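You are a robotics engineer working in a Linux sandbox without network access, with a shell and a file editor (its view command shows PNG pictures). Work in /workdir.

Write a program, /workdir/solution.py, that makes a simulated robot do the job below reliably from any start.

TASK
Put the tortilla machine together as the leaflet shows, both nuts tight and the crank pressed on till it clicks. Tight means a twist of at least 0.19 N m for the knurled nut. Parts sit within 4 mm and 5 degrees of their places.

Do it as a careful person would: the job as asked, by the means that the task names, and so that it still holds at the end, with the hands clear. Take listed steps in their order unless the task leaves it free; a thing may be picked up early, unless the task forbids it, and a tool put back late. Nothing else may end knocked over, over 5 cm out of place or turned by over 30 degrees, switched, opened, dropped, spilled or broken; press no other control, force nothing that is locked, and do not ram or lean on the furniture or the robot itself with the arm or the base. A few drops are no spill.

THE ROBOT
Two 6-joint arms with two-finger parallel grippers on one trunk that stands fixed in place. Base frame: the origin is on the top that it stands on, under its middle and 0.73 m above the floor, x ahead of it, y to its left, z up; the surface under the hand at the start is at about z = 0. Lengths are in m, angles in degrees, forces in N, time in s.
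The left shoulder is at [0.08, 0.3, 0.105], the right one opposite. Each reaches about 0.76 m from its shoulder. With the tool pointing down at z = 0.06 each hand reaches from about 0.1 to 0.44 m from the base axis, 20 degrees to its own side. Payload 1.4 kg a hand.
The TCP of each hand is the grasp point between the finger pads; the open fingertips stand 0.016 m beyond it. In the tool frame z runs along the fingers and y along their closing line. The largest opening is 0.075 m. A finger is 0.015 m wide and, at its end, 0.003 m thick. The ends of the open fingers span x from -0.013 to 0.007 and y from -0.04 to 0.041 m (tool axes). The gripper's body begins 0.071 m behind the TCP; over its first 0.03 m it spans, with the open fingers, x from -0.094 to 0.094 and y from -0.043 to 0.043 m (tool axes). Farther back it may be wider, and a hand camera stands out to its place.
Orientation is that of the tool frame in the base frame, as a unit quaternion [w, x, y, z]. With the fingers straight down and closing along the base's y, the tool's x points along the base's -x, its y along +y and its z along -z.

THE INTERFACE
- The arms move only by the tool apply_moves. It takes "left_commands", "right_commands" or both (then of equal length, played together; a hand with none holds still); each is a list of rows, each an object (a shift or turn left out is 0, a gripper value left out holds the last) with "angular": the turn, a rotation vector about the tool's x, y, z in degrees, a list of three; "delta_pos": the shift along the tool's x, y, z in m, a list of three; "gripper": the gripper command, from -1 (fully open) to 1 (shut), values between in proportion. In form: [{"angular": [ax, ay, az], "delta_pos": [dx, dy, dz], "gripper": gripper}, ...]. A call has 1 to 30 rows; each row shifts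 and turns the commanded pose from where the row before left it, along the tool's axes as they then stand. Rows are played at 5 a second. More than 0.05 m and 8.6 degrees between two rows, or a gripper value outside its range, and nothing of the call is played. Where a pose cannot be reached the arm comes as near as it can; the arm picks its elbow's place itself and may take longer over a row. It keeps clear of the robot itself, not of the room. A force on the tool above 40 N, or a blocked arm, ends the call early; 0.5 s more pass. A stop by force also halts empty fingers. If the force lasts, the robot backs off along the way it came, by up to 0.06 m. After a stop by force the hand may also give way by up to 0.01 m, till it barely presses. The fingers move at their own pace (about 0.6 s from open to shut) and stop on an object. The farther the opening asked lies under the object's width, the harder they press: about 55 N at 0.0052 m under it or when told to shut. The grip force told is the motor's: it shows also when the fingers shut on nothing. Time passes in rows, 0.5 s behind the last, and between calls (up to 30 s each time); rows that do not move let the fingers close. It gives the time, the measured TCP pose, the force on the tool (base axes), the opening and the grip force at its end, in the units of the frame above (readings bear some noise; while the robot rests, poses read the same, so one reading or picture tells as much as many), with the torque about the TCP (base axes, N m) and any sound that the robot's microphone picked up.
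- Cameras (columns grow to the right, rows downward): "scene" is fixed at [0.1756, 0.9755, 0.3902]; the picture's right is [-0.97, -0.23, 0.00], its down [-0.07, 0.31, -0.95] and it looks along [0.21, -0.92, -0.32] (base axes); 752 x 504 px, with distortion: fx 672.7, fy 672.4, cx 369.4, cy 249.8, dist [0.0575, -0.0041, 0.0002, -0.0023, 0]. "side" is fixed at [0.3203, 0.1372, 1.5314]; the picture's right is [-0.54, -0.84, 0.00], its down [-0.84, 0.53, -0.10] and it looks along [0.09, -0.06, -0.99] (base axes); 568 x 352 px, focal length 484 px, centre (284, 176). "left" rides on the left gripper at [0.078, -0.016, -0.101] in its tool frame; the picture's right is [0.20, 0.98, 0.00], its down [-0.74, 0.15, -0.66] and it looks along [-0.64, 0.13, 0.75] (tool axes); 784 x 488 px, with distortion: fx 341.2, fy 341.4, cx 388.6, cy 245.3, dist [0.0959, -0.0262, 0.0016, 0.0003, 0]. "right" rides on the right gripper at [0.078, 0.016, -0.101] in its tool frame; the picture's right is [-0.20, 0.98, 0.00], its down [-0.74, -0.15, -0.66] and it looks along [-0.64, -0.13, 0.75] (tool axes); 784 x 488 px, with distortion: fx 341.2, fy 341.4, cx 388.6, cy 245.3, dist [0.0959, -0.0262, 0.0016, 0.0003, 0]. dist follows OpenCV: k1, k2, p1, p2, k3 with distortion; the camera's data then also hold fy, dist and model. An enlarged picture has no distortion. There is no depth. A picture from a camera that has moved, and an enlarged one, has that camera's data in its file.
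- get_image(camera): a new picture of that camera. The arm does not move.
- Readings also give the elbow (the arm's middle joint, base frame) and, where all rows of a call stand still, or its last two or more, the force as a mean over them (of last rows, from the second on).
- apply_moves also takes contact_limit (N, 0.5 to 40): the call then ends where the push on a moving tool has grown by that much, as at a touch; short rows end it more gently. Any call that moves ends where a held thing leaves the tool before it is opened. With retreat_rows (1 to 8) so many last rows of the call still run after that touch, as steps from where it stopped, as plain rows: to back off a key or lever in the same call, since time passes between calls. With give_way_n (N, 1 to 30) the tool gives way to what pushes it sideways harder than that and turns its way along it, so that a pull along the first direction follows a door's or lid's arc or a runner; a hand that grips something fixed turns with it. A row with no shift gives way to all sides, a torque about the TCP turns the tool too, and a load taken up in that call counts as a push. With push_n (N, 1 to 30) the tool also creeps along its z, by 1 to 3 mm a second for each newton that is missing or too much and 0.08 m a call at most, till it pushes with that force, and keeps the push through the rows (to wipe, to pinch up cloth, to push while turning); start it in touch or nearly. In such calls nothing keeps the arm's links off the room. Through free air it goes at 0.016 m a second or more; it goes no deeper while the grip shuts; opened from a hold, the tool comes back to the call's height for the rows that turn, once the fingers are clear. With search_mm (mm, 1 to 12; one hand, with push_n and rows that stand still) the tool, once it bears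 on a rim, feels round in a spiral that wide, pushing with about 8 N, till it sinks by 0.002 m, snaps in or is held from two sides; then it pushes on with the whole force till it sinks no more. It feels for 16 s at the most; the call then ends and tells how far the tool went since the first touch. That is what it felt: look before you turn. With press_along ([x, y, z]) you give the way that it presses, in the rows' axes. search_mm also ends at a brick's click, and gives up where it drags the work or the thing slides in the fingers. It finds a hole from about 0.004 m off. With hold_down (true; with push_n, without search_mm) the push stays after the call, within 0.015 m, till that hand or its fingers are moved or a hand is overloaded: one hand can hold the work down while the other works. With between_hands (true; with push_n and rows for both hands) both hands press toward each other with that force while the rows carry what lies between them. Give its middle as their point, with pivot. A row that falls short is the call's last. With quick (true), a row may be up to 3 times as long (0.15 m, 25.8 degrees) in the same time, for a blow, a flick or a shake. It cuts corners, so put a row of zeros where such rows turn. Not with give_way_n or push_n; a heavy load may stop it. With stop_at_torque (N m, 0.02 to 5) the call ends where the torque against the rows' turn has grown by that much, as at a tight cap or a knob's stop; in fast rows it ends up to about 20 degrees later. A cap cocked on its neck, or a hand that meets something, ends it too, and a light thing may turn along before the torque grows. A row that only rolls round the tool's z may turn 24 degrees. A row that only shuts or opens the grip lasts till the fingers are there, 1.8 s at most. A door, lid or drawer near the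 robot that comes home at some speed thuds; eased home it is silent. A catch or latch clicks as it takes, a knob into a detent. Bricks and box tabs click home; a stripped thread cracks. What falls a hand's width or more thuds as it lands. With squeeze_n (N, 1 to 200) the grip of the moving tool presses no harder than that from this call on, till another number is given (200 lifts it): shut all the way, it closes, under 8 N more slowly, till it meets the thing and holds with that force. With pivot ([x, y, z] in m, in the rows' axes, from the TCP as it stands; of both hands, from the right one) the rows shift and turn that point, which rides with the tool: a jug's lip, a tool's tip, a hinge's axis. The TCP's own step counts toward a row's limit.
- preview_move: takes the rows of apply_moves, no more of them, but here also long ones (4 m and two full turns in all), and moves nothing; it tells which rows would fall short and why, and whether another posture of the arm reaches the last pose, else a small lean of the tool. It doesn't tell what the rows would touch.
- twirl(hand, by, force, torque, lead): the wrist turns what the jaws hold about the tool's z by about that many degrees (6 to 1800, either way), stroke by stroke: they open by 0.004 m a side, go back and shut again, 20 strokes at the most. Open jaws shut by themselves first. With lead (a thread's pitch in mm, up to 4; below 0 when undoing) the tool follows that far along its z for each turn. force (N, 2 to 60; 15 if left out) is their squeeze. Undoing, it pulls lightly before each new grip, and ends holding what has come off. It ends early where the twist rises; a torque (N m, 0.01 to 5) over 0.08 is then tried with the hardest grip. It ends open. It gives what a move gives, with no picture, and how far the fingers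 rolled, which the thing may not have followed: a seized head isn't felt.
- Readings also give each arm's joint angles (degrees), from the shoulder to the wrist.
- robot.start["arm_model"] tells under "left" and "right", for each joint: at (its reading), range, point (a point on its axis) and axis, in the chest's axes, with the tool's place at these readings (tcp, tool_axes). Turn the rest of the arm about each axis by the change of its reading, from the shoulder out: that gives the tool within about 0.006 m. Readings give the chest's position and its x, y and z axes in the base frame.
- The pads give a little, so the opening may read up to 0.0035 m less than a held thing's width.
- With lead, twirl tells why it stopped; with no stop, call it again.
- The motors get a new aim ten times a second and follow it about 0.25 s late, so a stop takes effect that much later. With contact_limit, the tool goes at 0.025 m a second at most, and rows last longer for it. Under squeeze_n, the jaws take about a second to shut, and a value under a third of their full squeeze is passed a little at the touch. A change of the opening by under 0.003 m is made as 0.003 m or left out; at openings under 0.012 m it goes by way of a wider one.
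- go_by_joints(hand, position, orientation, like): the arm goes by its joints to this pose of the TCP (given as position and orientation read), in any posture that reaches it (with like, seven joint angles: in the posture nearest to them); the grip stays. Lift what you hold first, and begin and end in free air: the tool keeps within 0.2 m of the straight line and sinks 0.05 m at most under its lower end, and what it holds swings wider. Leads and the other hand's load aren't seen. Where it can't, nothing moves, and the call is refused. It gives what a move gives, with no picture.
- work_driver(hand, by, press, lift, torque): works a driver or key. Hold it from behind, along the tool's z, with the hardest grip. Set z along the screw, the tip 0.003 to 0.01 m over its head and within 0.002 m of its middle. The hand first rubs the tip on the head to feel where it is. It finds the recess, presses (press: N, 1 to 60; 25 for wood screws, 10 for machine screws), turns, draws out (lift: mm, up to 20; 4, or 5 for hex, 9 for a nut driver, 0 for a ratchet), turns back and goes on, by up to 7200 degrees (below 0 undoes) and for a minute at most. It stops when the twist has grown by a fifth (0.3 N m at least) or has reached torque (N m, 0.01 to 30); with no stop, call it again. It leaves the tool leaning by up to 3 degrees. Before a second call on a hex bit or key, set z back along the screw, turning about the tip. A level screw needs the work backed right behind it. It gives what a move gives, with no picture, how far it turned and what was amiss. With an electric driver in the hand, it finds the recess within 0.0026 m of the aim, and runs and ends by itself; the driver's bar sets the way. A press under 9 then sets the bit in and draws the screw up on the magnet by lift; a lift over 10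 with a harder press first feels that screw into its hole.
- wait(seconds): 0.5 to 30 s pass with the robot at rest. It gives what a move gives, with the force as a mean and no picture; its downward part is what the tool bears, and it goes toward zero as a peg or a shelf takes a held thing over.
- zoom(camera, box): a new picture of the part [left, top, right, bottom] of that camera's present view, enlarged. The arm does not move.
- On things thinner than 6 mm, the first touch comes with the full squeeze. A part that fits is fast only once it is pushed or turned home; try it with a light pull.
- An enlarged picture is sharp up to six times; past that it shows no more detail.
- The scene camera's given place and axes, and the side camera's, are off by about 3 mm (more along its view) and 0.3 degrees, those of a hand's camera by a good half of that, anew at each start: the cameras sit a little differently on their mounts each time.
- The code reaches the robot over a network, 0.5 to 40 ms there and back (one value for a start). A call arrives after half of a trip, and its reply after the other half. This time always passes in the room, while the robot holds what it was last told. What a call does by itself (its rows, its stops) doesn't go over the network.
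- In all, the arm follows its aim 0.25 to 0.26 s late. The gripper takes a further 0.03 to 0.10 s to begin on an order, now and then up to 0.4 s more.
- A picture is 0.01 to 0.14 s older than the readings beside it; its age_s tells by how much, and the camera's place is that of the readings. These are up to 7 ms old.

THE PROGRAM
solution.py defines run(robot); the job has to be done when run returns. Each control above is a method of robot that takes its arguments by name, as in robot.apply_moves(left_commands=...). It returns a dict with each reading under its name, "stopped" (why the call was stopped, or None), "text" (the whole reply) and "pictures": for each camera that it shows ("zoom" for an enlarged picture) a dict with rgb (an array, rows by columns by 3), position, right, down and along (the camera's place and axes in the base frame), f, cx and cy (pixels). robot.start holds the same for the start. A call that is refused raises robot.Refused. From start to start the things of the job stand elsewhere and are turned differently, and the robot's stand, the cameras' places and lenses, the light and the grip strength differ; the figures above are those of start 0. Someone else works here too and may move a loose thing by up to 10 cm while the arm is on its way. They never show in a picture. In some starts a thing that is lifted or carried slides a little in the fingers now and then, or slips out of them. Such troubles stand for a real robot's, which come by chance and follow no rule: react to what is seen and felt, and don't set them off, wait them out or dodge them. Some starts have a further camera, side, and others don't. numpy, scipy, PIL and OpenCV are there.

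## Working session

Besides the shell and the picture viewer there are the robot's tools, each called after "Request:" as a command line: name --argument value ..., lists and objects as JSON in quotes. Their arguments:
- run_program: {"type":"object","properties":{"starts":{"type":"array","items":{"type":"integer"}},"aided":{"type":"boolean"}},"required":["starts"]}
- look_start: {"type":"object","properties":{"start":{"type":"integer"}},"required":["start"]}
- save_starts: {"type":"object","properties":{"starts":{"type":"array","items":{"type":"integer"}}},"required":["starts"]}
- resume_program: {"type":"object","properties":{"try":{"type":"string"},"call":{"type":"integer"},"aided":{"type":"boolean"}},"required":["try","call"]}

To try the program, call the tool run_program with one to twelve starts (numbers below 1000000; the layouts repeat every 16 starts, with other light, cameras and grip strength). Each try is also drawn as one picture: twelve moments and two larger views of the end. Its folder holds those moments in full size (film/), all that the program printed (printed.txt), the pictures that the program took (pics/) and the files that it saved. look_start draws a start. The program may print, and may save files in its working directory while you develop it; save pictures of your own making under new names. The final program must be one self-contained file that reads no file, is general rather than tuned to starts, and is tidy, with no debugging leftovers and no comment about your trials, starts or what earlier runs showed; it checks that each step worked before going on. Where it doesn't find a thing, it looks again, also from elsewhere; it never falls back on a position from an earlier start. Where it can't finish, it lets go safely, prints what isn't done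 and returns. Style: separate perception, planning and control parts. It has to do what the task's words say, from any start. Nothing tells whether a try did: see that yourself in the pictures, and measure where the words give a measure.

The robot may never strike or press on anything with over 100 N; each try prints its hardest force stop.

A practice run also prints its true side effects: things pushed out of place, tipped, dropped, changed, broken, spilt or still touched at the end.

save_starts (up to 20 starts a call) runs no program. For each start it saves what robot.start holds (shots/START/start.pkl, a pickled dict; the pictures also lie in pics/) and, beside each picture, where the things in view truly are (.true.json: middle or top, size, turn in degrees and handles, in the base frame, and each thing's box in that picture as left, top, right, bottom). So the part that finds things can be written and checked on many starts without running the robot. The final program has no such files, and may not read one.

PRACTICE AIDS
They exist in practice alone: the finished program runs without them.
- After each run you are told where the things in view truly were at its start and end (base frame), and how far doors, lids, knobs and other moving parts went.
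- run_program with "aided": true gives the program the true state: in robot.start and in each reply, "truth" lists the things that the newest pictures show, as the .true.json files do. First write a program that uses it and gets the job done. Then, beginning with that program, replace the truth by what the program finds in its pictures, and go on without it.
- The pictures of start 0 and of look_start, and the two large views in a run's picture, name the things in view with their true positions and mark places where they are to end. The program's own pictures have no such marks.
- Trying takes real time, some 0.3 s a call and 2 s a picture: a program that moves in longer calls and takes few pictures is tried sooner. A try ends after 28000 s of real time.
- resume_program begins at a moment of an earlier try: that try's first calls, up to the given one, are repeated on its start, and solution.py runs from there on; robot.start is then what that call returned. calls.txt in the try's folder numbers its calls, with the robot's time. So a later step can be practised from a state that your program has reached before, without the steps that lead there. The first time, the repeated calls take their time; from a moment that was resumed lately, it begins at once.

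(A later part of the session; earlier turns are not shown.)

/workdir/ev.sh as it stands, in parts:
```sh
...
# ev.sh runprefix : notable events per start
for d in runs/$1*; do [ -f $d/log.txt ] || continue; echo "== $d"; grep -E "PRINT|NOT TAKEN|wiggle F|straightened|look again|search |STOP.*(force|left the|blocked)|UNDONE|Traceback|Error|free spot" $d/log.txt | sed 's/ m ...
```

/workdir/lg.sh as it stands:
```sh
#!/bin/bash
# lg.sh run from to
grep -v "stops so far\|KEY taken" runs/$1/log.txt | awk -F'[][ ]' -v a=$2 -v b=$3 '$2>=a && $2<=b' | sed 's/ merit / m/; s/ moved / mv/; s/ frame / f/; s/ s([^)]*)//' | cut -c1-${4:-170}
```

Request:
run_program --starts '[109,110,111,112,113,114,115,116,117]'

```text
start 109: the program ran to its end; ended at 975 s after 553 calls; force stops 0; side effects: none; picture: runs/033_start109/film.png
truly, at the start (base frame, m): tortilla machine frame middle [0.325, 0.045, 0.062], turned -90.0 degrees; white roller middle [0.375, 0.353, 0.035], turned -180.0 degrees; blue roller middle [0.295, 0.364, 0.035], turned -180.0 degrees; bearing bar middle [0.44, 0.24, 0.022], turned -90.0 degrees; bearing bar middle [0.434, 0.314, 0.022], turned 1.0 degrees; gear guard middle [0.469, 0.385, 0.058], turned 0.0 degrees; dough hopper middle [0.483, -0.208, 0.034], turned -93.0 degrees; hopper lid middle [0.509, -0.354, 0.025], turned -99.0 degrees; tortilla slide middle [0.356, -0.193, 0.023], turned -93.0 degrees; knurled nut middle [0.488, 0.306, 0.016], turned 176.0 degrees; knurled nut middle [0.221, 0.301, 0.008], turned -158.0 degrees; machine crank middle [0.35, -0.351, 0.018], turned -3.0 degrees; parts board middle [0.38, 0.315, 0.02], turned -90.0 degrees; parts board middle [0.409, -0.272, 0.004], turned -93.0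 degrees; tortilla machine leaflet middle [0.625, 0.3, 0.133], turned -90.0 degrees; glass cloth middle [0.665, -0.192, 0.151], its own corners [[0.763, -0.255, 0.049], [0.587, -0.117, 0.047], [0.576, -0.129, 0.05], [0.745, -0.27, 0.05]], 13% lying open
truly, at the end (base frame, m): tortilla machine frame middle [0.325, 0.045, 0.062], turned -90.0 degrees; white roller middle [0.348, 0.028, 0.08], turned -180.0 degrees; blue roller middle [0.302, 0.036, 0.08], turned -180.0 degrees; bearing bar middle [0.325, 0.101, 0.099], turned -90.0 degrees; bearing bar middle [0.325, -0.036, 0.099], turned -90.0 degrees; gear guard middle [0.325, 0.122, 0.061], turned -90.0 degrees; dough hopper middle [0.326, 0.033, 0.131], turned -90.0 degrees; hopper lid middle [0.326, 0.034, 0.168], turned -90.0 degrees; tortilla slide middle [0.321, 0.032, 0.027], turned -90.0 degrees; knurled nut middle [0.325, 0.101, 0.12], turned -17.0 degrees; knurled nut middle [0.325, -0.035, 0.12], turned -129.0 degrees; machine crank middle [0.348, -0.085, 0.054], turned 179.0 degrees; parts board middle [0.38, 0.315, 0.02], turned -90.0 degrees; parts board middle [0.409, -0.272, 0.004], turned -93.0 degrees; tortilla machine leaflet middle [0.625, 0.3, 0.133], turned -90.0 degrees; pot cloth middle [0.656, -0.434, 0.222], its own corners [[0.739, -0.352, 0.134], [0.563, -0.482, 0.12], [0.57, -0.512, 0.143], [0.751, -0.377, 0.127]], 14% lying open
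truly, parts that move: second towel arm turns from 0 (shut) to 122 (open) degrees: 77 at the start, 77 to 77 on the way, 77 at the end; lowest towel arm turns from 0 (shut) to 122 (open) degrees: 42 at the start, 42 to 42 on the way, 42 at the end
slide: the slide is not yet at its stop

start 110: the program ran to its end; ended at 982 s after 519 calls; force stops 0; side effects: none; picture: runs/033_start110/film.png
truly, at the start (base frame, m): tortilla machine frame middle [0.325, -0.055, 0.062], turned -90.0 degrees; white roller middle [0.375, 0.253, 0.035], turned -180.0 degrees; blue roller middle [0.295, 0.264, 0.035], turned -180.0 degrees; bearing bar middle [0.44, 0.14, 0.022], turned -90.0 degrees; bearing bar middle [0.44, 0.088, 0.022], turned -90.0 degrees; gear guard middle [0.469, 0.285, 0.058], turned 0.0 degrees; dough hopper middle [0.467, -0.298, 0.033], turned -120.0 degrees; hopper lid middle [0.472, -0.505, 0.025], turned -83.0 degrees; tortilla slide middle [0.317, -0.356, 0.023], turned -83.0 degrees; knurled nut middle [0.446, 0.198, 0.016], turned -121.0 degrees; knurled nut middle [0.289, 0.1, 0.016], turned -90.0 degrees; machine crank middle [0.34, -0.513, 0.018], turned 7.0 degrees; parts board middle [0.38, 0.215, 0.02], turned -90.0 degrees; parts board middle [0.383, -0.424, 0.004], turned -83.0 degrees; tortilla machine leaflet middle [0.62, 0.156, 0.133], turned -91.0 degrees; glass cloth middle [0.665, -0.292, 0.151], its own corners [[0.763, -0.355, 0.049], [0.587, -0.217, 0.047], [0.576, -0.229, 0.05], [0.745, -0.37, 0.05]], 13% lying open
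truly, at the end (base frame, m): tortilla machine frame middle [0.325, -0.055, 0.062], turned -90.0 degrees; white roller middle [0.349, -0.072, 0.08], turned 180.0 degrees; blue roller middle [0.301, -0.063, 0.08], turned 180.0 degrees; bearing bar middle [0.326, 0.001, 0.099], turned -90.0 degrees; bearing bar middle [0.325, -0.135, 0.099], turned -90.0 degrees; gear guard middle [0.325, 0.023, 0.062], turned -90.0 degrees; dough hopper middle [0.326, -0.067, 0.131], turned -90.0 degrees; hopper lid middle [0.326, -0.066, 0.168], turned 90.0 degrees; tortilla slide middle [0.321, -0.068, 0.027], turned -90.0 degrees; knurled nut middle [0.325, 0.001, 0.12], turned 56.0 degrees; machine crank middle [0.348, -0.185, 0.054], turned 180.0 degrees; parts board middle [0.383, -0.424, 0.004], turned -83.0 degrees; parts board middle [0.38, 0.215, 0.02], turned -90.0 degrees; second towel arm middle [0.657, -0.406, 0.28], turned to 77.0 degrees (shut 0.0, open 122.0); pot cloth middle [0.656, -0.534, 0.222], its own corners [[0.739, -0.452, 0.134], [0.563, -0.582, 0.12], [0.57, -0.612, 0.143], [0.751, -0.477, 0.127]], 14% lying open; glass cloth middle [0.665, -0.292, 0.151], its own corners [[0.763, -0.355, 0.049], [0.587, -0.217, 0.047], [0.576, -0.229, 0.05], [0.745, -0.37, 0.05]], 13% lying open
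truly, parts that move: second towel arm turns from 0 (shut) to 122 (open) degrees: 77 at the start, 77 to 77 on the way, 77 at the end; lowest towel arm turns from 0 (shut) to 122 (open) degrees: 42 at the start, 42 to 42 on the way, 42 at the end; third towel arm turns from 0 (shut) to 122 (open) degrees: 117 at the start, 117 to 117 on the way, 117 at the end

start 111: the program ran to its end; ended at 1049 s after 556 calls; force stops 0; side effects: none; picture: runs/033_start111/film.png
truly, at the start (base frame, m): tortilla machine frame middle [0.325, -0.005, 0.062], turned -90.0 degrees; white roller middle [0.379, 0.322, 0.035], turned -179.0 degrees; blue roller middle [0.299, 0.332, 0.035], turned -179.0 degrees; bearing bar middle [0.445, 0.209, 0.022], turned -90.0 degrees; bearing bar middle [0.451, 0.128, 0.018], turned -28.0 degrees; gear guard middle [0.473, 0.354, 0.058], turned 0.0 degrees; dough hopper middle [0.476, -0.215, 0.034], turned -84.0 degrees; hopper lid middle [0.503, -0.422, 0.025], turned -77.0 degrees; tortilla slide middle [0.349, -0.221, 0.023], turned -84.0 degrees; knurled nut middle [0.386, 0.126, 0.011], turned -175.0 degrees; knurled nut middle [0.294, 0.168, 0.016], turned -90.0 degrees; machine crank middle [0.369, -0.378, 0.018], turned 6.0 degrees; parts board middle [0.384, 0.284, 0.02], turned -90.0 degrees; parts board middle [0.414, -0.29, 0.004], turned -84.0 degrees; tortilla machine leaflet middle [0.625, 0.25, 0.133], turned -90.0 degrees; glass cloth middle [0.665, -0.242, 0.151], its own corners [[0.763, -0.305, 0.049], [0.587, -0.167, 0.047], [0.576, -0.179, 0.05], [0.745, -0.32, 0.05]], 13% lying open
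truly, at the end (base frame, m): tortilla machine frame middle [0.325, -0.005, 0.062], turned -90.0 degrees; white roller middle [0.348, -0.022, 0.08], turned 180.0 degrees; blue roller middle [0.302, -0.014, 0.08], turned -180.0 degrees; bearing bar middle [0.325, -0.085, 0.099], turned -90.0 degrees; bearing bar middle [0.324, 0.052, 0.099], turned 90.0 degrees; gear guard middle [0.324, 0.072, 0.061], turned -90.0 degrees; dough hopper middle [0.326, -0.017, 0.131], turned -90.0 degrees; hopper lid middle [0.327, -0.016, 0.168], turned -90.0 degrees; tortilla slide middle [0.321, -0.018, 0.027], turned -90.0 degrees; knurled nut middle [0.325, -0.085, 0.12], turned -85.0 degrees; knurled nut middle [0.325, 0.051, 0.12], turned 91.0 degrees; machine crank middle [0.349, -0.135, 0.054], turned 0.0 degrees; parts board middle [0.384, 0.284, 0.02], turned -90.0 degrees; parts board middle [0.414, -0.29, 0.004], turned -84.0 degrees; pot cloth middle [0.656, -0.484, 0.222], its own corners [[0.739, -0.402, 0.134], [0.563, -0.532, 0.12], [0.57, -0.562, 0.143], [0.751, -0.427, 0.127]], 14% lying open; second towel arm middle [0.657, -0.356, 0.28], turned to 77.0 degrees (shut 0.0, open 122.0)
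truly, parts that move: second towel arm turns from 0 (shut) to 122 (open) degrees: 77 at the start, 77 to 77 on the way, 77 at the end; lowest towel arm turns from 0 (shut) to 122 (open) degrees: 42 at the start, 42 to 42 on the way, 42 at the end
nut: the left hand was stopped (stopped in row 6 (left hand): the held thing left the tool; the commanded pose is now the measured one)
slide: the right hand was stopped (stopped in row 6 (right hand): the held thing left the tool; the commanded pose is now the measured one)
slide: the slide cannot be gripped where it seems to lie

start 112: the program ran to its end; ended at 940 s after 511 calls; force stops 0; side effects: none; picture: runs/033_start112/film.png
truly, at the start (base frame, m): tortilla machine frame middle [0.325, 0.045, 0.062], turned -90.0 degrees; white roller middle [0.375, 0.353, 0.035], turned -180.0 degrees; blue roller middle [0.295, 0.364, 0.035], turned -180.0 degrees; bearing bar middle [0.446, 0.171, 0.018], turned 153.0 degrees; bearing bar middle [0.432, 0.434, 0.022], turned -174.0 degrees; gear guard middle [0.469, 0.385, 0.058], turned 0.0 degrees; dough hopper middle [0.494, -0.234, 0.032], turned -93.0 degrees; hopper lid middle [0.462, -0.392, 0.025], turned -128.0 degrees; tortilla slide middle [0.323, -0.198, 0.023], turned -94.0 degrees; knurled nut middle [0.436, 0.292, 0.016], turned 30.0 degrees; knurled nut middle [0.289, 0.2, 0.016], turned -90.0 degrees; machine crank middle [0.315, -0.356, 0.018], turned -4.0 degrees; parts board middle [0.38, 0.315, 0.02], turned -90.0 degrees; parts board middle [0.375, -0.277, 0.004], turned -94.0 degrees; tortilla machine leaflet middle [0.625, 0.3, 0.133], turned -90.0 degrees; glass cloth middle [0.665, -0.192, 0.151], its own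 corners [[0.763, -0.255, 0.049], [0.587, -0.117, 0.047], [0.576, -0.129, 0.05], [0.745, -0.27, 0.05]], 13% lying open
truly, at the end (base frame, m): tortilla machine frame middle [0.325, 0.045, 0.062], turned -90.0 degrees; white roller middle [0.349, 0.028, 0.08], turned 180.0 degrees; blue roller middle [0.302, 0.037, 0.08], turned 180.0 degrees; bearing bar middle [0.325, -0.035, 0.099], turned -90.0 degrees; bearing bar middle [0.325, 0.101, 0.099], turned 90.0 degrees; gear guard middle [0.324, 0.125, 0.062], turned -90.0 degrees; dough hopper middle [0.325, 0.034, 0.131], turned -90.0 degrees; hopper lid middle [0.325, 0.033, 0.168], turned -90.0 degrees; tortilla slide middle [0.321, 0.032, 0.027], turned -90.0 degrees; knurled nut middle [0.325, 0.101, 0.12], turned -57.0 degrees; machine crank middle [0.348, -0.085, 0.054], turned 180.0 degrees; parts board middle [0.38, 0.315, 0.02], turned -90.0 degrees; parts board middle [0.375, -0.277, 0.004], turned -94.0 degrees; tortilla machine leaflet middle [0.625, 0.3, 0.133], turned -90.0 degrees; pot cloth middle [0.656, -0.434, 0.222], its own corners [[0.739, -0.352, 0.134], [0.563, -0.482, 0.12], [0.57, -0.512, 0.143], [0.751, -0.377, 0.127]], 14% lying open; second towel arm middle [0.657, -0.306, 0.28], turned to 77.0 degrees (shut 0.0, open 122.0)
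truly, parts that move: second towel arm turns from 0 (shut) to 122 (open) degrees: 77 at the start, 77 to 77 on the way, 77 at the end; third towel arm turns from 0 (shut) to 122 (open) degrees: 117 at the start, 117 to 117 on the way, 117 at the end; lowest towel arm turns from 0 (shut) to 122 (open) degrees: 42 at the start, 42 to 42 on the way, 42 at the end
nut: the nut is not where it was
slide: the slide is not yet at its stop

start 113: the program ran to its end; ended at 1103 s after 587 calls; force stops 0; side effects: none; picture: runs/033_start113/film.png
truly, at the start (base frame, m): tortilla machine frame middle [0.325, 0.045, 0.062], turned -90.0 degrees; white roller middle [0.375, 0.353, 0.035], turned -180.0 degrees; blue roller middle [0.295, 0.364, 0.035], turned -180.0 degrees; bearing bar middle [0.44, 0.24, 0.022], turned -90.0 degrees; bearing bar middle [0.454, 0.166, 0.022], turned 86.0 degrees; gear guard middle [0.469, 0.385, 0.058], turned 0.0 degrees; dough hopper middle [0.459, -0.188, 0.034], turned -81.0 degrees; hopper lid middle [0.487, -0.379, 0.025], turned -48.0 degrees; tortilla slide middle [0.332, -0.2, 0.023], turned -81.0 degrees; knurled nut middle [0.345, 0.2, 0.016], turned -90.0 degrees; knurled nut middle [0.289, 0.2, 0.016], turned -90.0 degrees; machine crank middle [0.358, -0.355, 0.018], turned 9.0 degrees; parts board middle [0.38, 0.315, 0.02], turned -90.0 degrees; parts board middle [0.399, -0.265, 0.004], turned -81.0 degrees; tortilla machine leaflet middle [0.625, 0.3, 0.133], turned -90.0 degrees; glass cloth middle [0.665, -0.192, 0.151], its own corners [[0.763, -0.255, 0.049], [0.587, -0.117, 0.047], [0.576, -0.129, 0.05], [0.745, -0.27, 0.05]], 13% lying open
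truly, at the end (base frame, m): tortilla machine frame middle [0.325, 0.045, 0.062], turned -90.0 degrees; white roller middle [0.348, 0.028, 0.08], turned -180.0 degrees; blue roller middle [0.301, 0.036, 0.08], turned 180.0 degrees; bearing bar middle [0.325, -0.035, 0.099], turned -91.0 degrees; bearing bar middle [0.325, 0.102, 0.099], turned 91.0 degrees; gear guard middle [0.325, 0.123, 0.062], turned -90.0 degrees; dough hopper middle [0.325, 0.033, 0.131], turned -90.0 degrees; hopper lid middle [0.324, 0.034, 0.168], turned -90.0 degrees; tortilla slide middle [0.321, 0.032, 0.027], turned -90.0 degrees; knurled nut middle [0.325, 0.101, 0.12], turned 31.0 degrees; knurled nut middle [0.325, -0.035, 0.12], turned -2.0 degrees; machine crank middle [0.347, -0.085, 0.054], turned 180.0 degrees; parts board middle [0.38, 0.315, 0.02], turned -90.0 degrees; parts board middle [0.399, -0.265, 0.004], turned -81.0 degrees; tortilla machine leaflet middle [0.625, 0.3, 0.133], turned -90.0 degrees; pot cloth middle [0.656, -0.434, 0.222], its own corners [[0.739, -0.352, 0.134], [0.563, -0.482, 0.12], [0.57, -0.512, 0.143], [0.751, -0.377, 0.127]], 14% lying open
truly, parts that move: second towel arm turns from 0 (shut) to 122 (open) degrees: 77 at the start, 77 to 77 on the way, 77 at the end; lowest towel arm turns from 0 (shut) to 122 (open) degrees: 42 at the start, 42 to 42 on the way, 42 at the end
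nut: the nut is not where it was

start 114: the program ran to its end; ended at 1015 s after 580 calls; force stops 0; side effects: none; picture: runs/033_start114/film.png
truly, at the start (base frame, m): tortilla machine frame middle [0.325, 0.145, 0.062], turned -90.0 degrees; white roller middle [0.375, 0.453, 0.035], turned -180.0 degrees; blue roller middle [0.295, 0.464, 0.035], turned -180.0 degrees; bearing bar middle [0.44, 0.34, 0.022], turned -90.0 degrees; bearing bar middle [0.44, 0.288, 0.022], turned -90.0 degrees; gear guard middle [0.469, 0.485, 0.058], turned 0.0 degrees; dough hopper middle [0.439, -0.089, 0.034], turned -85.0 degrees; hopper lid middle [0.515, -0.275, 0.024], turned -19.0 degrees; tortilla slide middle [0.312, -0.092, 0.023], turned -85.0 degrees; knurled nut middle [0.345, 0.3, 0.016], turned -90.0 degrees; knurled nut middle [0.227, 0.408, 0.008], turned 83.0 degrees; machine crank middle [0.327, -0.249, 0.018], turned 5.0 degrees; parts board middle [0.374, -0.162, 0.004], turned -85.0 degrees; pot cloth middle [0.656, -0.334, 0.222], its own corners [[0.739, -0.252, 0.134], [0.563, -0.382, 0.12], [0.57, -0.412, 0.143], [0.751, -0.277, 0.127]], 14% lying open; parts board middle [0.38, 0.415, 0.02], turned -90.0 degrees; second towel arm middle [0.657, -0.206, 0.28], turned to 77.0 degrees (shut 0.0, open 122.0)
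truly, at the end (base frame, m): tortilla machine frame middle [0.325, 0.145, 0.062], turned -90.0 degrees; white roller middle [0.349, 0.127, 0.08], turned 180.0 degrees; blue roller middle [0.302, 0.137, 0.08], turned -180.0 degrees; bearing bar middle [0.326, 0.2, 0.099], turned -90.0 degrees; bearing bar middle [0.325, 0.064, 0.099], turned -90.0 degrees; gear guard middle [0.326, 0.223, 0.062], turned -90.0 degrees; dough hopper middle [0.326, 0.133, 0.131], turned -90.0 degrees; hopper lid middle [0.327, 0.134, 0.168], turned 90.0 degrees; tortilla slide middle [0.321, 0.134, 0.027], turned -90.0 degrees; knurled nut middle [0.325, 0.201, 0.12], turned -112.0 degrees; knurled nut middle [0.325, 0.065, 0.12], turned 10.0 degrees; machine crank middle [0.347, 0.015, 0.054], turned 180.0 degrees; parts board middle [0.38, 0.415, 0.02], turned -90.0 degrees; parts board middle [0.374, -0.162, 0.004], turned -85.0 degrees; tortilla machine leaflet middle [0.619, 0.422, 0.133], turned -90.0 degrees; pot cloth middle [0.656, -0.334, 0.222], its own corners [[0.739, -0.252, 0.134], [0.563, -0.382, 0.12], [0.57, -0.412, 0.143], [0.751, -0.277, 0.127]], 14% lying open
truly, parts that move: second towel arm turns from 0 (shut) to 122 (open) degrees: 77 at the start, 77 to 77 on the way, 77 at the end; lowest towel arm turns from 0 (shut) to 122 (open) degrees: 42 at the start, 42 to 42 on the way, 42 at the end; third towel arm turns from 0 (shut) to 122 (open) degrees: 117 at the start, 117 to 117 on the way, 117 at the end
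nut: a pose is out of reach

start 115: the program ran to its end; ended at 1146 s after 638 calls; force stops 0; side effects: none; picture: runs/033_start115/film.png
truly, at the start (base frame, m): tortilla machine frame middle [0.325, 0.095, 0.062], turned -90.0 degrees; white roller middle [0.379, 0.415, 0.035], turned -179.0 degrees; blue roller middle [0.299, 0.425, 0.035], turned -179.0 degrees; bearing bar middle [0.437, 0.335, 0.022], turned 5.0 degrees; bearing bar middle [0.447, 0.251, 0.022], turned -89.0 degrees; gear guard middle [0.473, 0.449, 0.058], turned 1.0 degrees; dough hopper middle [0.446, -0.174, 0.034], turned -87.0 degrees; hopper lid middle [0.472, -0.38, 0.025], turned -22.0 degrees; tortilla slide middle [0.319, -0.174, 0.023], turned -87.0 degrees; knurled nut middle [0.352, 0.262, 0.016], turned -89.0 degrees; knurled nut middle [0.296, 0.261, 0.016], turned -89.0 degrees; machine crank middle [0.33, -0.331, 0.018], turned 3.0 degrees; parts board middle [0.38, -0.246, 0.004], turned -87.0 degrees; parts board middle [0.385, 0.377, 0.02], turned -89.0 degrees; tortilla machine leaflet middle [0.625, 0.35, 0.133], turned -90.0 degrees; pot cloth middle [0.656, -0.384, 0.222], its own corners [[0.739, -0.302, 0.134], [0.563, -0.432, 0.12], [0.57, -0.462, 0.143], [0.751, -0.327, 0.127]], 14% lying open
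truly, at the end (base frame, m): tortilla machine frame middle [0.325, 0.095, 0.062], turned -90.0 degrees; white roller middle [0.349, 0.078, 0.08], turned 180.0 degrees; blue roller middle [0.301, 0.086, 0.08], turned -180.0 degrees; bearing bar middle [0.324, 0.015, 0.1], turned 90.0 degrees; bearing bar middle [0.326, 0.151, 0.099], turned -89.0 degrees; gear guard middle [0.324, 0.173, 0.062], turned -90.0 degrees; dough hopper middle [0.325, 0.084, 0.132], turned -90.0 degrees; hopper lid middle [0.326, 0.084, 0.168], turned 90.0 degrees; tortilla slide middle [0.321, 0.082, 0.027], turned -90.0 degrees; knurled nut middle [0.325, 0.151, 0.12], turned -43.0 degrees; knurled nut middle [0.325, 0.015, 0.121], turned -51.0 degrees; machine crank middle [0.347, -0.035, 0.054], turned 180.0 degrees; parts board middle [0.384, 0.377, 0.02], turned -89.0 degrees; parts board middle [0.38, -0.246, 0.004], turned -87.0 degrees; tortilla machine leaflet middle [0.625, 0.35, 0.133], turned -90.0 degrees; pot cloth middle [0.656, -0.384, 0.222], its own corners [[0.739, -0.302, 0.134], [0.563, -0.432, 0.12], [0.57, -0.462, 0.143], [0.751, -0.327, 0.127]], 14% lying open
truly, parts that move: second towel arm turns from 0 (shut) to 122 (open) degrees: 77 at the start, 77 to 77 on the way, 77 at the end; third towel arm turns from 0 (shut) to 122 (open) degrees: 117 at the start, 117 to 117 on the way, 117 at the end; lowest towel arm turns from 0 (shut) to 122 (open) degrees: 42 at the start, 42 to 42 on the way, 42 at the end

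start 116: the program ran to its end; ended at 1084 s after 605 calls; force stops 0; side effects: none; picture: runs/033_start116/film.png
truly, at the start (base frame, m): tortilla machine frame middle [0.325, -0.005, 0.062], turned -90.0 degrees; white roller middle [0.375, 0.303, 0.035], turned -180.0 degrees; blue roller middle [0.295, 0.314, 0.035], turned -180.0 degrees; bearing bar middle [0.44, 0.19, 0.022], turned -90.0 degrees; bearing bar middle [0.44, 0.138, 0.022], turned -90.0 degrees; gear guard middle [0.469, 0.335, 0.058], turned 0.0 degrees; dough hopper middle [0.471, -0.251, 0.034], turned -96.0 degrees; hopper lid middle [0.431, -0.46, 0.025], turned 90.0 degrees; tortilla slide middle [0.345, -0.23, 0.023], turned -96.0 degrees; knurled nut middle [0.446, 0.249, 0.016], turned 143.0 degrees; knurled nut middle [0.236, 0.229, 0.008], turned -120.0 degrees; machine crank middle [0.331, -0.387, 0.018], turned -6.0 degrees; parts board middle [0.38, 0.265, 0.02], turned -90.0 degrees; parts board middle [0.393, -0.31, 0.004], turned -96.0 degrees; tortilla machine leaflet middle [0.62, 0.242, 0.133], turned -90.0 degrees; glass cloth middle [0.665, -0.242, 0.151], its own corners [[0.763, -0.305, 0.049], [0.587, -0.167, 0.047], [0.576, -0.179, 0.05], [0.745, -0.32, 0.05]], 13% lying open
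truly, at the end (base frame, m): tortilla machine frame middle [0.325, -0.005, 0.062], turned -90.0 degrees; white roller middle [0.349, -0.022, 0.08], turned -180.0 degrees; blue roller middle [0.302, -0.014, 0.08], turned -180.0 degrees; bearing bar middle [0.326, 0.052, 0.099], turned -90.0 degrees; bearing bar middle [0.325, -0.085, 0.099], turned -90.0 degrees; gear guard middle [0.325, 0.072, 0.061], turned -90.0 degrees; dough hopper middle [0.326, -0.016, 0.131], turned -90.0 degrees; hopper lid middle [0.327, -0.017, 0.168], turned 90.0 degrees; tortilla slide middle [0.321, -0.018, 0.027], turned -90.0 degrees; knurled nut middle [0.325, 0.051, 0.12], turned 64.0 degrees; knurled nut middle [0.325, -0.085, 0.12], turned 156.0 degrees; machine crank middle [0.347, -0.135, 0.054], turned 180.0 degrees; parts board middle [0.393, -0.31, 0.004], turned -96.0 degrees; parts board middle [0.38, 0.265, 0.02], turned -90.0 degrees; pot cloth middle [0.656, -0.484, 0.222], its own corners [[0.739, -0.402, 0.134], [0.563, -0.532, 0.12], [0.57, -0.562, 0.143], [0.751, -0.427, 0.127]], 14% lying open; second towel arm middle [0.657, -0.356, 0.28], turned to 77.0 degrees (shut 0.0, open 122.0)
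truly, parts that move: second towel arm turns from 0 (shut) to 122 (open) degrees: 77 at the start, 77 to 77 on the way, 77 at the end; lowest towel arm turns from 0 (shut) to 122 (open) degrees: 42 at the start, 42 to 42 on the way, 42 at the end

start 117: the program ran to its end; ended at 1010 s after 547 calls; force stops 0; side effects: none; picture: runs/033_start117/film.png
truly, at the start (base frame, m): tortilla machine frame middle [0.325, 0.045, 0.062], turned -90.0 degrees; white roller middle [0.375, 0.353, 0.035], turned -180.0 degrees; blue roller middle [0.295, 0.364, 0.035], turned -180.0 degrees; bearing bar middle [0.44, 0.24, 0.022], turned -90.0 degrees; bearing bar middle [0.44, 0.188, 0.022], turned -90.0 degrees; gear guard middle [0.469, 0.385, 0.058], turned 0.0 degrees; dough hopper middle [0.485, -0.192, 0.034], turned -98.0 degrees; hopper lid middle [0.51, -0.352, 0.025], turned 50.0 degrees; tortilla slide middle [0.36, -0.167, 0.023], turned -98.0 degrees; knurled nut middle [0.345, 0.2, 0.016], turned -90.0 degrees; knurled nut middle [0.289, 0.2, 0.016], turned -90.0 degrees; machine crank middle [0.342, -0.324, 0.018], turned -8.0 degrees; parts board middle [0.38, 0.315, 0.02], turned -90.0 degrees; parts board middle [0.406, -0.249, 0.004], turned -98.0 degrees; tortilla machine leaflet middle [0.625, 0.3, 0.133], turned -90.0 degrees; glass cloth middle [0.665, -0.192, 0.151], its own corners [[0.763, -0.255, 0.049], [0.587, -0.117, 0.047], [0.576, -0.129, 0.05], [0.745, -0.27, 0.05]], 13% lying open
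truly, at the end (base frame, m): tortilla machine frame middle [0.325, 0.045, 0.062], turned -90.0 degrees; white roller middle [0.349, 0.028, 0.08], turned 180.0 degrees; blue roller middle [0.302, 0.037, 0.08], turned -180.0 degrees; bearing bar middle [0.325, -0.036, 0.099], turned -90.0 degrees; bearing bar middle [0.326, 0.101, 0.099], turned -90.0 degrees; gear guard middle [0.324, 0.125, 0.062], turned -90.0 degrees; dough hopper middle [0.326, 0.033, 0.131], turned -90.0 degrees; hopper lid middle [0.327, 0.034, 0.168], turned 90.0 degrees; tortilla slide middle [0.321, 0.032, 0.027], turned -90.0 degrees; knurled nut middle [0.325, 0.101, 0.12], turned 21.0 degrees; knurled nut middle [0.325, -0.035, 0.12], turned -45.0 degrees; machine crank middle [0.349, -0.085, 0.054], turned 179.0 degrees; parts board middle [0.379, 0.315, 0.02], turned -90.0 degrees; parts board middle [0.406, -0.249, 0.004], turned -98.0 degrees; pot cloth middle [0.656, -0.434, 0.222], its own corners [[0.739, -0.352, 0.134], [0.563, -0.482, 0.12], [0.57, -0.512, 0.143], [0.751, -0.377, 0.127]], 14% lying open; tortilla machine leaflet middle [0.625, 0.3, 0.133], turned -90.0 degrees
truly, parts that move: second towel arm turns from 0 (shut) to 122 (open) degrees: 77 at the start, 77 to 77 on the way, 77 at the end; third towel arm turns from 0 (shut) to 122 (open) degrees: 117 at the start, 117 to 117 on the way, 117 at the end; lowest towel arm turns from 0 (shut) to 122 (open) degrees: 42 at the start, 42 to 42 on the way, 42 at the end
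```

```bash
cd /workdir; cat ev.sh; for s in 109 110 111 112 113 114 115 116 117; do echo "== $s"; grep -h "PRINT\|UNDONE\|Traceback\|screwed\|misfit\|slackened\|straightened\|wiggle" runs/033_start$s/log.txt | sed 's/ [0-9]*s\]/]/' | cut -c1-150; done
```

```text
#!/bin/bash
# ev.sh runprefix : notable events per start
for d in runs/$1*; do [ -f $d/log.txt ] || continue; echo "== $d"; grep -E "PRINT|NOT TAKEN|wiggle F|straightened|look again|search |STOP.*(force|left the|blocked)|UNDONE|Traceback|Error|free spot" $d/log.txt | sed 's/ merit / m/; s/ moved.*//; s/ [0-9]*s\]/]/; s/; the commanded.*//' | cut -c1-90 | uniq | tr '\n' ';'; echo; done
== 109
[179]  wiggle True
[230] screwed ['(-0.4 -69.3 86.8|-0.8 0.2 -0.4)', '(0.1 68.1 86.4|-0.1 0.5 0.3)']
[230]  misfit 0.25
[298] screwed ['(-0.4 -69.1 86.7|-0.7 0.2 -0.5)', '(0.2 68.0 86.7|0.2 0.2 0.1)']
[298]  misfit 0.50
[409]  wiggle False
[490] PRINT slide: the slide is not yet at its stop
[528]  wiggle True
[553] UNDONE []
== 110
[58]  wiggle True
[62]  wiggle True
[238] screwed ['(0.4 -68.4 86.5|-0.3 0.1 -0.1)', '(0.5 68.5 86.3|0.8 0.2 0.5)']
[238]  misfit 0.26
[316] screwed ['(0.5 -68.4 86.5|-0.3 0.1 -0.2)', '(0.5 68.1 86.5|0.3 0.1 -0.0)']
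[316]  misfit 0.11
[433]  wiggle True
[519] UNDONE []
== 111
[165] PRINT nut: the left hand was stopped (stopped in row 6 (left hand): the held thing left the tool; the commanded pose is now the measured one)
[193]  wiggle True
[246] screwed ['(0.1 -68.7 86.7|-0.7 0.3 -0.1)', '(-0.3 68.9 86.4|0.5 -0.1 -0.2)']
[246]  misfit 0.29
[328] screwed ['(0.0 -68.2 86.4|-0.3 0.2 -0.3)', '(-0.5 68.7 86.5|-0.2 -0.1 -0.2)']
[328]  misfit 0.68
[428] PRINT slide: the right hand was stopped (stopped in row 6 (right hand): the held thing left the tool; the commanded pose is now the measured one
[441] PRINT slide: the slide cannot be gripped where it seems to lie
[556] UNDONE []
== 112
[162] PRINT nut: the nut is not where it was
[180]  wiggle True
[233] screwed ['(-0.4 -68.6 86.9|-0.5 0.2 -0.2)', '(-0.6 68.2 86.3|0.1 -0.0 0.5)']
[233]  misfit 0.19
[306] screwed ['(-0.3 -68.2 86.7|-0.3 0.3 -0.3)', '(-0.6 68.1 86.5|-0.1 -0.0 0.2)']
[306]  misfit 0.35
[448] PRINT slide: the slide is not yet at its stop
[485]  wiggle True
[511] UNDONE []
== 113
[232] screwed ['(0.3 -68.7 86.9|-0.5 0.0 -0.6)', '(0.4 69.4 85.7|0.7 -0.1 -0.1)']
[232]  misfit 0.57
[235] PRINT nut: the nut is not where it was
[265]  wiggle True
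[318] screwed ['(0.3 -68.2 86.5|-0.2 0.0 -0.6)', '(0.2 69.0 86.3|0.1 -0.1 0.1)']
[318]  misfit 0.87
[326] slackened
[339] straightened (0.3 68.5 86.2|-0.0 0.0 0.8)
[355] screwed ['(0.3 -68.2 86.3|-0.1 0.1 -0.6)', '(0.3 68.6 86.4|0.0 0.0 0.4)']
[355]  misfit 0.69
[363] slackened
[376] straightened (0.5 68.4 86.1|-0.1 0.0 0.6)
[392] screwed ['(0.3 -68.2 86.2|0.0 0.1 -0.6)', '(0.3 68.6 86.4|0.1 -0.0 0.7)']
[392]  misfit 0.78
[562]  wiggle True
[587] UNDONE []
== 114
[90]  wiggle True
[165]  wiggle True
[184] PRINT nut: a pose is out of reach
[249] screwed ['(-0.3 -69.3 86.6|-0.0 0.1 -0.3)', '(0.5 67.1 86.7|-0.1 0.1 -0.0)']
[249]  misfit 0.34
[315] screwed ['(-0.3 -69.2 86.4|-0.0 0.1 -0.4)', '(0.3 66.8 86.8|-0.5 0.1 -0.2)']
[315]  misfit 0.08
[401]  wiggle False
[424]  wiggle False
[446]  wiggle False
[580] UNDONE []
== 115
[169]  wiggle True
[228] screwed ['(-0.7 -68.6 86.7|-0.3 -0.1 0.1)', '(0.5 68.9 86.7|0.0 -0.2 -0.6)']
[228]  misfit 0.30
[249]  wiggle True
[298] screwed ['(-0.7 -68.5 86.5|-0.2 -0.1 0.1)', '(0.4 68.9 86.6|0.0 -0.0 -0.4)']
[298]  misfit 0.85
[306] slackened
[318] straightened (0.6 68.6 86.1|0.0 0.0 1.1)
[338] screwed ['(-0.7 -68.4 86.2|0.0 0.1 0.1)', '(0.3 68.2 86.4|0.0 -0.0 0.9)']
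[338]  misfit 0.97
[346] slackened
[359] straightened (0.7 68.1 86.1|0.1 0.0 0.7)
[375] screwed ['(-0.7 -68.5 86.1|0.1 0.1 0.2)', '(0.4 68.0 86.4|0.1 -0.0 0.6)']
[375]  misfit 0.72
[466]  wiggle False
[488]  wiggle False
[505]  wiggle False
[518]  wiggle False
[638] UNDONE []
== 116
[223] screwed ['(-0.1 -68.7 86.6|-0.6 0.1 0.0)', '(0.6 68.5 86.5|-0.9 0.2 0.2)']
[223]  misfit 0.16
[290] screwed ['(-0.2 -68.5 86.5|-0.2 0.1 -0.2)', '(0.7 68.9 86.6|-0.3 -0.1 -0.2)']
[290]  misfit 0.67
[341]  wiggle True
[372]  wiggle False
[395]  wiggle False
[409]  wiggle False
[500]  wiggle False
[518]  wiggle True
[605] UNDONE []
== 117
[176]  wiggle True
[228] screwed ['(0.2 -68.4 86.7|-0.1 0.1 0.6)', '(0.3 68.4 86.2|0.1 -0.1 0.4)']
[228]  misfit 0.36
[252]  wiggle True
[305] screwed ['(0.2 -68.1 86.6|0.3 0.0 0.2)', '(0.4 68.0 86.6|-0.4 -0.0 0.2)']
[305]  misfit 0.29
[394]  wiggle False
[417]  wiggle False
[522]  wiggle True
[547] UNDONE []
```

```bash
cd /workdir && ./lg.sh 033_start115 160 230 200 | sed 's/ [0-9]*s\]/]/' | cut -c1-150 | grep -v "fingers" | tail -48; echo; ./lg.sh 033_start115 455 545 200 | sed 's/ [0-9]*s\]/]/' | cut -c1-140 | head -50
```

```text
[185]  look l nut m0.88  mv(0.0 -0.1 0.4|-0.0 0.1 0.0) at (0.1 -67.8 118.1|-0.1 -0.5 28.0) fram 0.61/1734
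[186]  stroke 14 [-3.3, 1.5, -1.2] [-0.03, -0.26, 0.03] 22.3 lag (-0.7 0.5 1.7|-0.1 -0.2 -0.1)
[187]  stroke 16 [1.4, -1.4, 1.2] [0.02, 0.02, 0.0] 32.3 lag (0.6 -0.4 -0.1|-0.1 0.1 -0.1)
[188]  stroke 14 [-2.9, 1.8, 0.1] [-0.05, -0.24, -0.01] 22.3 lag (-1.0 0.1 0.6|0.1 -0.6 0.1)
[189]  stroke 15 [1.5, -0.3, 0.7] [0.02, -0.01, -0.06] 32.3 lag (0.9 -0.5 0.1|0.1 -0.1 0.2)
[190]  stroke 14 [0.4, -0.8, -0.1] [0.09, 0.09, 0.07] 22.3 lag (-1.1 0.0 0.8|-0.1 -0.6 -0.3)
[191]  stroke 15 [1.7, -1.3, 0.5] [0.05, 0.02, 0.0] 32.3 lag (0.5 0.4 1.8|-0.2 0.1 -0.2)
[192]  look l nut m0.86  mv(-0.0 -0.0 0.1|-0.1 0.1 0.0) at (0.1 -67.8 117.0|-0.1 -0.5 28.1) fram 0.60/1739
[193]  stroke 14 [-0.8, -1.5, 2.2] [0.05, -0.14, 0.09] 22.3 lag (-1.1 1.0 2.0|-0.0 -0.4 0.2)
[194]  stroke 15 [0.8, -1.4, 0.8] [-0.01, 0.02, 0.01] 32.3 lag (0.1 -0.4 -0.7|-0.0 -0.0 0.2)
[195]  stroke 14 [1.4, -4.1, 2.7] [0.0, -0.29, 0.1] 22.3 lag (-1.3 0.1 -0.4|0.0 -0.8 -0.0)
[196]  stroke 15 [1.8, -2.5, 1.6] [0.0, 0.01, 0.03] 32.3 lag (0.3 0.2 -0.1|0.0 0.0 -0.1)
[197]  stroke 14 [-1.9, -0.3, -0.2] [-0.08, -0.07, 0.02] 22.3 lag (-0.9 0.2 0.3|-0.0 -0.7 -0.0)
[198]  stroke 15 [2.1, -2.5, 1.5] [0.04, 0.02, -0.01] 32.3 lag (0.5 -0.5 1.0|-0.1 -0.0 0.0)
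[199]  look l nut m0.87  mv(-0.0 -0.0 0.1|-0.0 0.1 0.1) at (0.1 -67.9 115.9|-0.2 -0.4 28.1) fram 0.62/1748
[200]  stroke 14 [-1.5, -0.3, 0.6] [0.14, 0.14, 0.02] 22.3 lag (-1.1 0.8 1.4|-0.1 -0.8 0.3)
[201]  stroke 16 [0.3, -0.4, 1.8] [-0.01, 0.01, 0.01] 32.3 lag (-0.2 0.2 -1.1|0.1 -0.1 -0.1)
[202]  stroke 14 [-0.5, -0.4, -0.1] [0.06, 0.06, 0.06] 22.2 lag (-0.8 0.1 -0.8|-0.1 -0.8 -0.1)
[203]  stroke 15 [1.0, -0.6, 1.2] [0.0, 0.01, -0.02] 32.2 lag (0.1 0.1 0.0|0.1 0.0 -0.0)
[204]  stroke 14 [-2.2, -0.6, 0.6] [0.07, 0.01, 0.03] 22.2 lag (-1.0 0.1 0.6|0.1 -0.4 0.0)
[205]  stroke 15 [2.5, -2.3, 0.6] [0.0, 0.03, -0.02] 32.2 lag (0.7 -0.2 1.4|-0.0 -0.1 0.1)
[206]  look l nut m0.87  mv(-0.0 -0.0 0.2|-0.0 0.0 0.0) at (0.1 -67.9 114.9|-0.2 -0.4 28.2) fram 0.63/1783
[207]  stroke 14 [-1.9, 1.1, -0.9] [-0.07, -0.13, 0.03] 22.3 lag (-1.2 0.6 1.5|0.3 -0.2 0.4)
[208]  stroke 16 [-1.6, 2.5, -1.5] [0.01, 0.01, -0.01] 32.3 lag (0.8 -0.4 1.3|0.1 0.0 0.1)
[209]  look l nut m0.87  mv(0.0 -0.0 0.0|-0.0 0.0 0.1) at (0.1 -67.9 114.5|-0.2 -0.4 28.2) fram 0.63/1765
[210]  stroke 14 [-2.5, 1.1, -0.2] [0.04, -0.04, -0.01] 22.3 lag (-0.6 0.5 0.9|0.0 -0.1 0.1)
[211]  stroke 15 [0.7, -1.5, 1.1] [0.02, 0.02, -0.05] 32.3 lag (-0.6 -0.2 -0.0|-0.1 -0.1 0.2)
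[212]  look l nut m0.87  mv(0.0 -0.0 0.0|-0.0 -0.0 -0.1) at (0.1 -67.9 114.1|-0.3 -0.4 28.1) fram 0.63/1742
[213]  stroke 14 [-3.0, 0.5, -0.1] [-0.06, -0.2, 0.01] 22.3 lag (-1.1 0.6 0.5|0.1 -0.6 0.2)
[214]  stroke 15 [1.1, 0.1, -0.1] [0.02, 0.03, -0.01] 32.3 lag (-0.2 -0.1 -0.7|-0.1 0.1 0.2)
[215]  look l nut m0.87  mv(0.0 -0.0 0.1|-0.0 0.0 -0.0) at (0.1 -67.9 113.7|-0.3 -0.4 28.0) fram 0.61/1752
[216]  stroke 14 [-2.3, -0.7, 0.1] [0.03, -0.18, 0.13] 22.2 lag (-1.1 0.7 -0.2|-0.3 -0.8 -0.7)
[217]  stroke 15 [0.2, -0.3, 0.9] [0.0, 0.02, -0.02] 32.2 lag (-0.3 -0.6 0.5|-0.1 0.0 0.0)
[218]  look l nut m0.88  mv(0.0 -0.0 0.0|0.0 0.0 0.0) at (0.2 -67.9 113.3|-0.2 -0.3 28.1) fram 0.64/1716
[219] STOP apply_moves stopped in row 5 (left hand): the torque grew by the amount asked; the commanded pose is now the measured one
[219] KEY stopped in row 5 (left hand) the torque grew by the amount asked; the commanded pose is now the measured one
[219]  stroke 14 [-0.8, 2.1, -1.1] [0.09, 0.0, -0.11] 22.2 lag (0.0 0.0 0.0|0.0 0.0 0.0)
[220]  stroke 9 [0.8, -1.2, 0.9] [0.04, 0.01, -0.02] 32.2 lag (0.1 -0.2 -1.5|-0.3 -0.2 -0.9)
[221] STOP apply_moves stopped in row 3 (left hand): the torque grew by the amount asked; the commanded pose is now the measured one
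[221] KEY stopped in row 3 (left hand) the torque grew by the amount asked; the commanded pose is now the measured one
[221]  stroke 14 [-1.5, 2.9, -0.9] [0.18, 0.24, -0.19] 23.2 lag (0.0 0.0 0.0|0.0 0.0 0.0)
[224]  look l bearing bar m0.83  mv(-0.1 -0.1 0.0|0.0 0.0 0.0) at (-0.9 -68.6 86.7|-0.1 0.5 180.0) bear 0.85/543
[226]  look l bearing bar m0.85  mv(-0.1 0.1 0.1|0.0 -0.0 0.1) at (-0.8 -68.7 86.7|0.1 -0.5 -179.9) whit 0.87/538
[228]  look l bearing bar m0.89  mv(-0.1 -0.1 -0.0|-0.1 0.0 -0.0) at (-0.7 -68.6 86.7|0.1 -0.4 -179.9) whit 0.92/378
[228] screwed ['(-0.7 -68.6 86.7|-0.3 -0.1 0.1)', '(0.5 68.9 86.7|0.0 -0.2 -0.6)']
[228]  misfit 0.30
[228] DONE nut (0.0 -68.1 113.6|-0.2 -0.2 27.9)
[228] == checkpoint nut cpu 102 mem 327

[457]  look r lid m0.61  mv(1.2 -0.6 -0.2|-0.1 -0.1 0.3) at (-1.2 1.0 159.0|0.0 -0.2 180.0) hopp 0.78/1879
[459]  look r lid m0.60  mv(0.3 -0.2 -0.0|0.1 -0.0 0.0) at (-0.0 -0.2 160.7|-0.3 -0.0 179.6) hopp 0.76/1861
[462]  lower 11.0->-1.0: 2.2 [2. 2. 2.]
[466]  wiggle False
[468]  look r lid m0.58  mv(2.6 1.1 1.1|1.1 -0.8 -0.2) at (-0.6 0.2 152.7|0.1 0.7 179.4) hopp 0.82/1586
[470]  lookout True [  0.  -2.  95.  68.  75. -60.]
[473]  look r lid m0.60  mv(-1.3 -0.6 -0.9|-0.3 0.5 0.1) at (1.5 0.8 157.6|-0.8 -0.6 179.8) hopp 0.81/1881
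[474]  look l lid m0.65  mv(-0.5 -0.9 -0.0|0.1 0.1 0.0) at (2.0 1.7 157.6|-0.9 -0.4 179.8) gear 0.90/764
[477]  look r lid m0.59  mv(-0.2 0.5 -0.1|-0.1 0.2 -0.1) at (-0.3 -1.3 159.9|-0.4 -0.4 179.7) hopp 0.80/1732
[478]  look l lid m0.73  mv(-0.1 -0.1 0.4|0.0 -0.0 0.1) at (-0.2 -1.2 160.2|-0.3 -0.4 179.8) gear 0.90/764
[480]  look r lid m0.59  mv(-0.1 0.4 -0.2|-0.1 0.1 -0.1) at (0.1 -0.7 160.3|-0.2 -0.1 179.7) hopp 0.79/1713
[481]  look l lid m0.74  mv(0.1 -0.1 0.4|0.1 -0.1 0.1) at (-0.0 -0.5 160.8|-0.1 0.0 179.8) gear 0.90/764
[484]  lower 11.0->-1.0: 2.7 [1. 2. 2.]
[488]  wiggle False
[490]  look r lid m0.58  mv(0.7 -0.3 -0.7|0.4 -0.5 -0.1) at (0.7 1.3 150.9|-0.4 -0.4 179.5) hopp 0.85/1586
[494]  look r lid m0.58  mv(-0.8 0.7 0.1|0.0 0.0 -0.1) at (0.8 -0.7 158.9|-0.1 -0.1 179.4) hopp 0.82/1728
[495]  look l lid m0.69  mv(0.2 0.1 0.4|0.1 -0.0 0.1) at (0.6 -0.8 159.4|-0.0 0.1 179.5) gear 0.90/765
[497]  look r lid m0.58  mv(0.3 0.3 -0.2|0.1 -0.1 -0.1) at (0.2 -0.3 159.5|0.0 -0.1 179.6) hopp 0.80/1858
[498]  look l lid m0.72  mv(0.1 -0.1 0.2|0.0 0.0 0.2) at (0.1 -0.2 159.7|-0.0 -0.1 179.8) gear 0.91/765
[501]  lower 11.0->-1.0: 2.7 [3. 5. 5.]
[505]  wiggle False
[507]  look r lid m0.52  mv(-0.2 0.4 -0.9|0.5 -0.6 -0.2) at (1.0 1.1 150.8|0.2 0.0 179.4) hopp 0.81/1713
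[510]  look r lid m0.54  mv(0.1 -0.3 0.4|0.0 0.0 -0.0) at (0.6 0.2 160.2|-0.2 0.1 179.4) hopp 0.81/1817
[511]  look l lid m0.74  mv(0.3 -0.2 0.5|0.1 -0.0 0.2) at (0.3 0.4 160.7|-0.2 0.2 179.6) gear 0.91/765
[514]  lower 11.0->-1.0: 3.0 [1. 3. 1.]
[518]  wiggle False
[520]  look r lid m0.54  mv(0.2 0.5 -0.3|0.5 -0.6 -0.1) at (1.1 1.1 150.6|0.0 -0.1 179.5) hopp 0.79/1641
[523]  look r lid m0.51  mv(-0.2 -0.2 1.0|0.5 -0.0 -0.5) at (1.2 1.3 150.0|0.1 0.7 179.0) hopp 0.82/1528
[523] DONE lid (1.2 1.3 150.0|0.1 0.7 179.0)
[523] == checkpoint lid cpu 156 mem 327
[526]  look r slide m0.76  mv(0.0 -2.7 0.0|-0.0 -0.0 0.1) at (-7.0 -258.0 9.5|-0.1 -0.0 2.9) -
[528]  look r slide m0.78  mv(0.2 -0.1 -0.0|-0.0 0.0 -0.1) at (-6.8 -258.1 9.4|-0.1 -0.0 2.9) -
[528] approach slide right c0.0 rel0.0 w5.8 (-59.0 -2.0 28.5|-127.3 127.3 0.0) 
[531]  fingers r 0.0 -> 5.5 F 59.3
[533]  look r slide m0.76  mv(-0.2 -1.1 0.1|-0.0 0.2 -0.7) at (-6.9 -259.5 37.5|-0.5 0.3 2.4) -
[535]  look r slide m0.72  mv(1.0 0.8 -3.1|0.0 0.7 -0.6) at (-126.1 0.8 20.4|-0.3 0.1 -0.7) fram 0.63/770
[540]  look r slide m0.70  mv(-0.7 0.3 0.9|0.0 -0.0 -0.3) at (-118.5 1.4 20.8|0.3 -0.1 -0.2) blue 0.89/343
[542]  look r slide m0.71  mv(0.4 0.1 -0.2|-0.0 0.1 -0.1) at (-117.6 1.1 19.6|0.0 0.1 0.1) blue 0.89/355
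[545]  look r slide m0.71  mv(-0.2 0.2 -0.2|0.0 -0.0 -0.1) at (-117.6 0.9 20.9|0.2 -0.1 -0.1) blue 0.91/349
```

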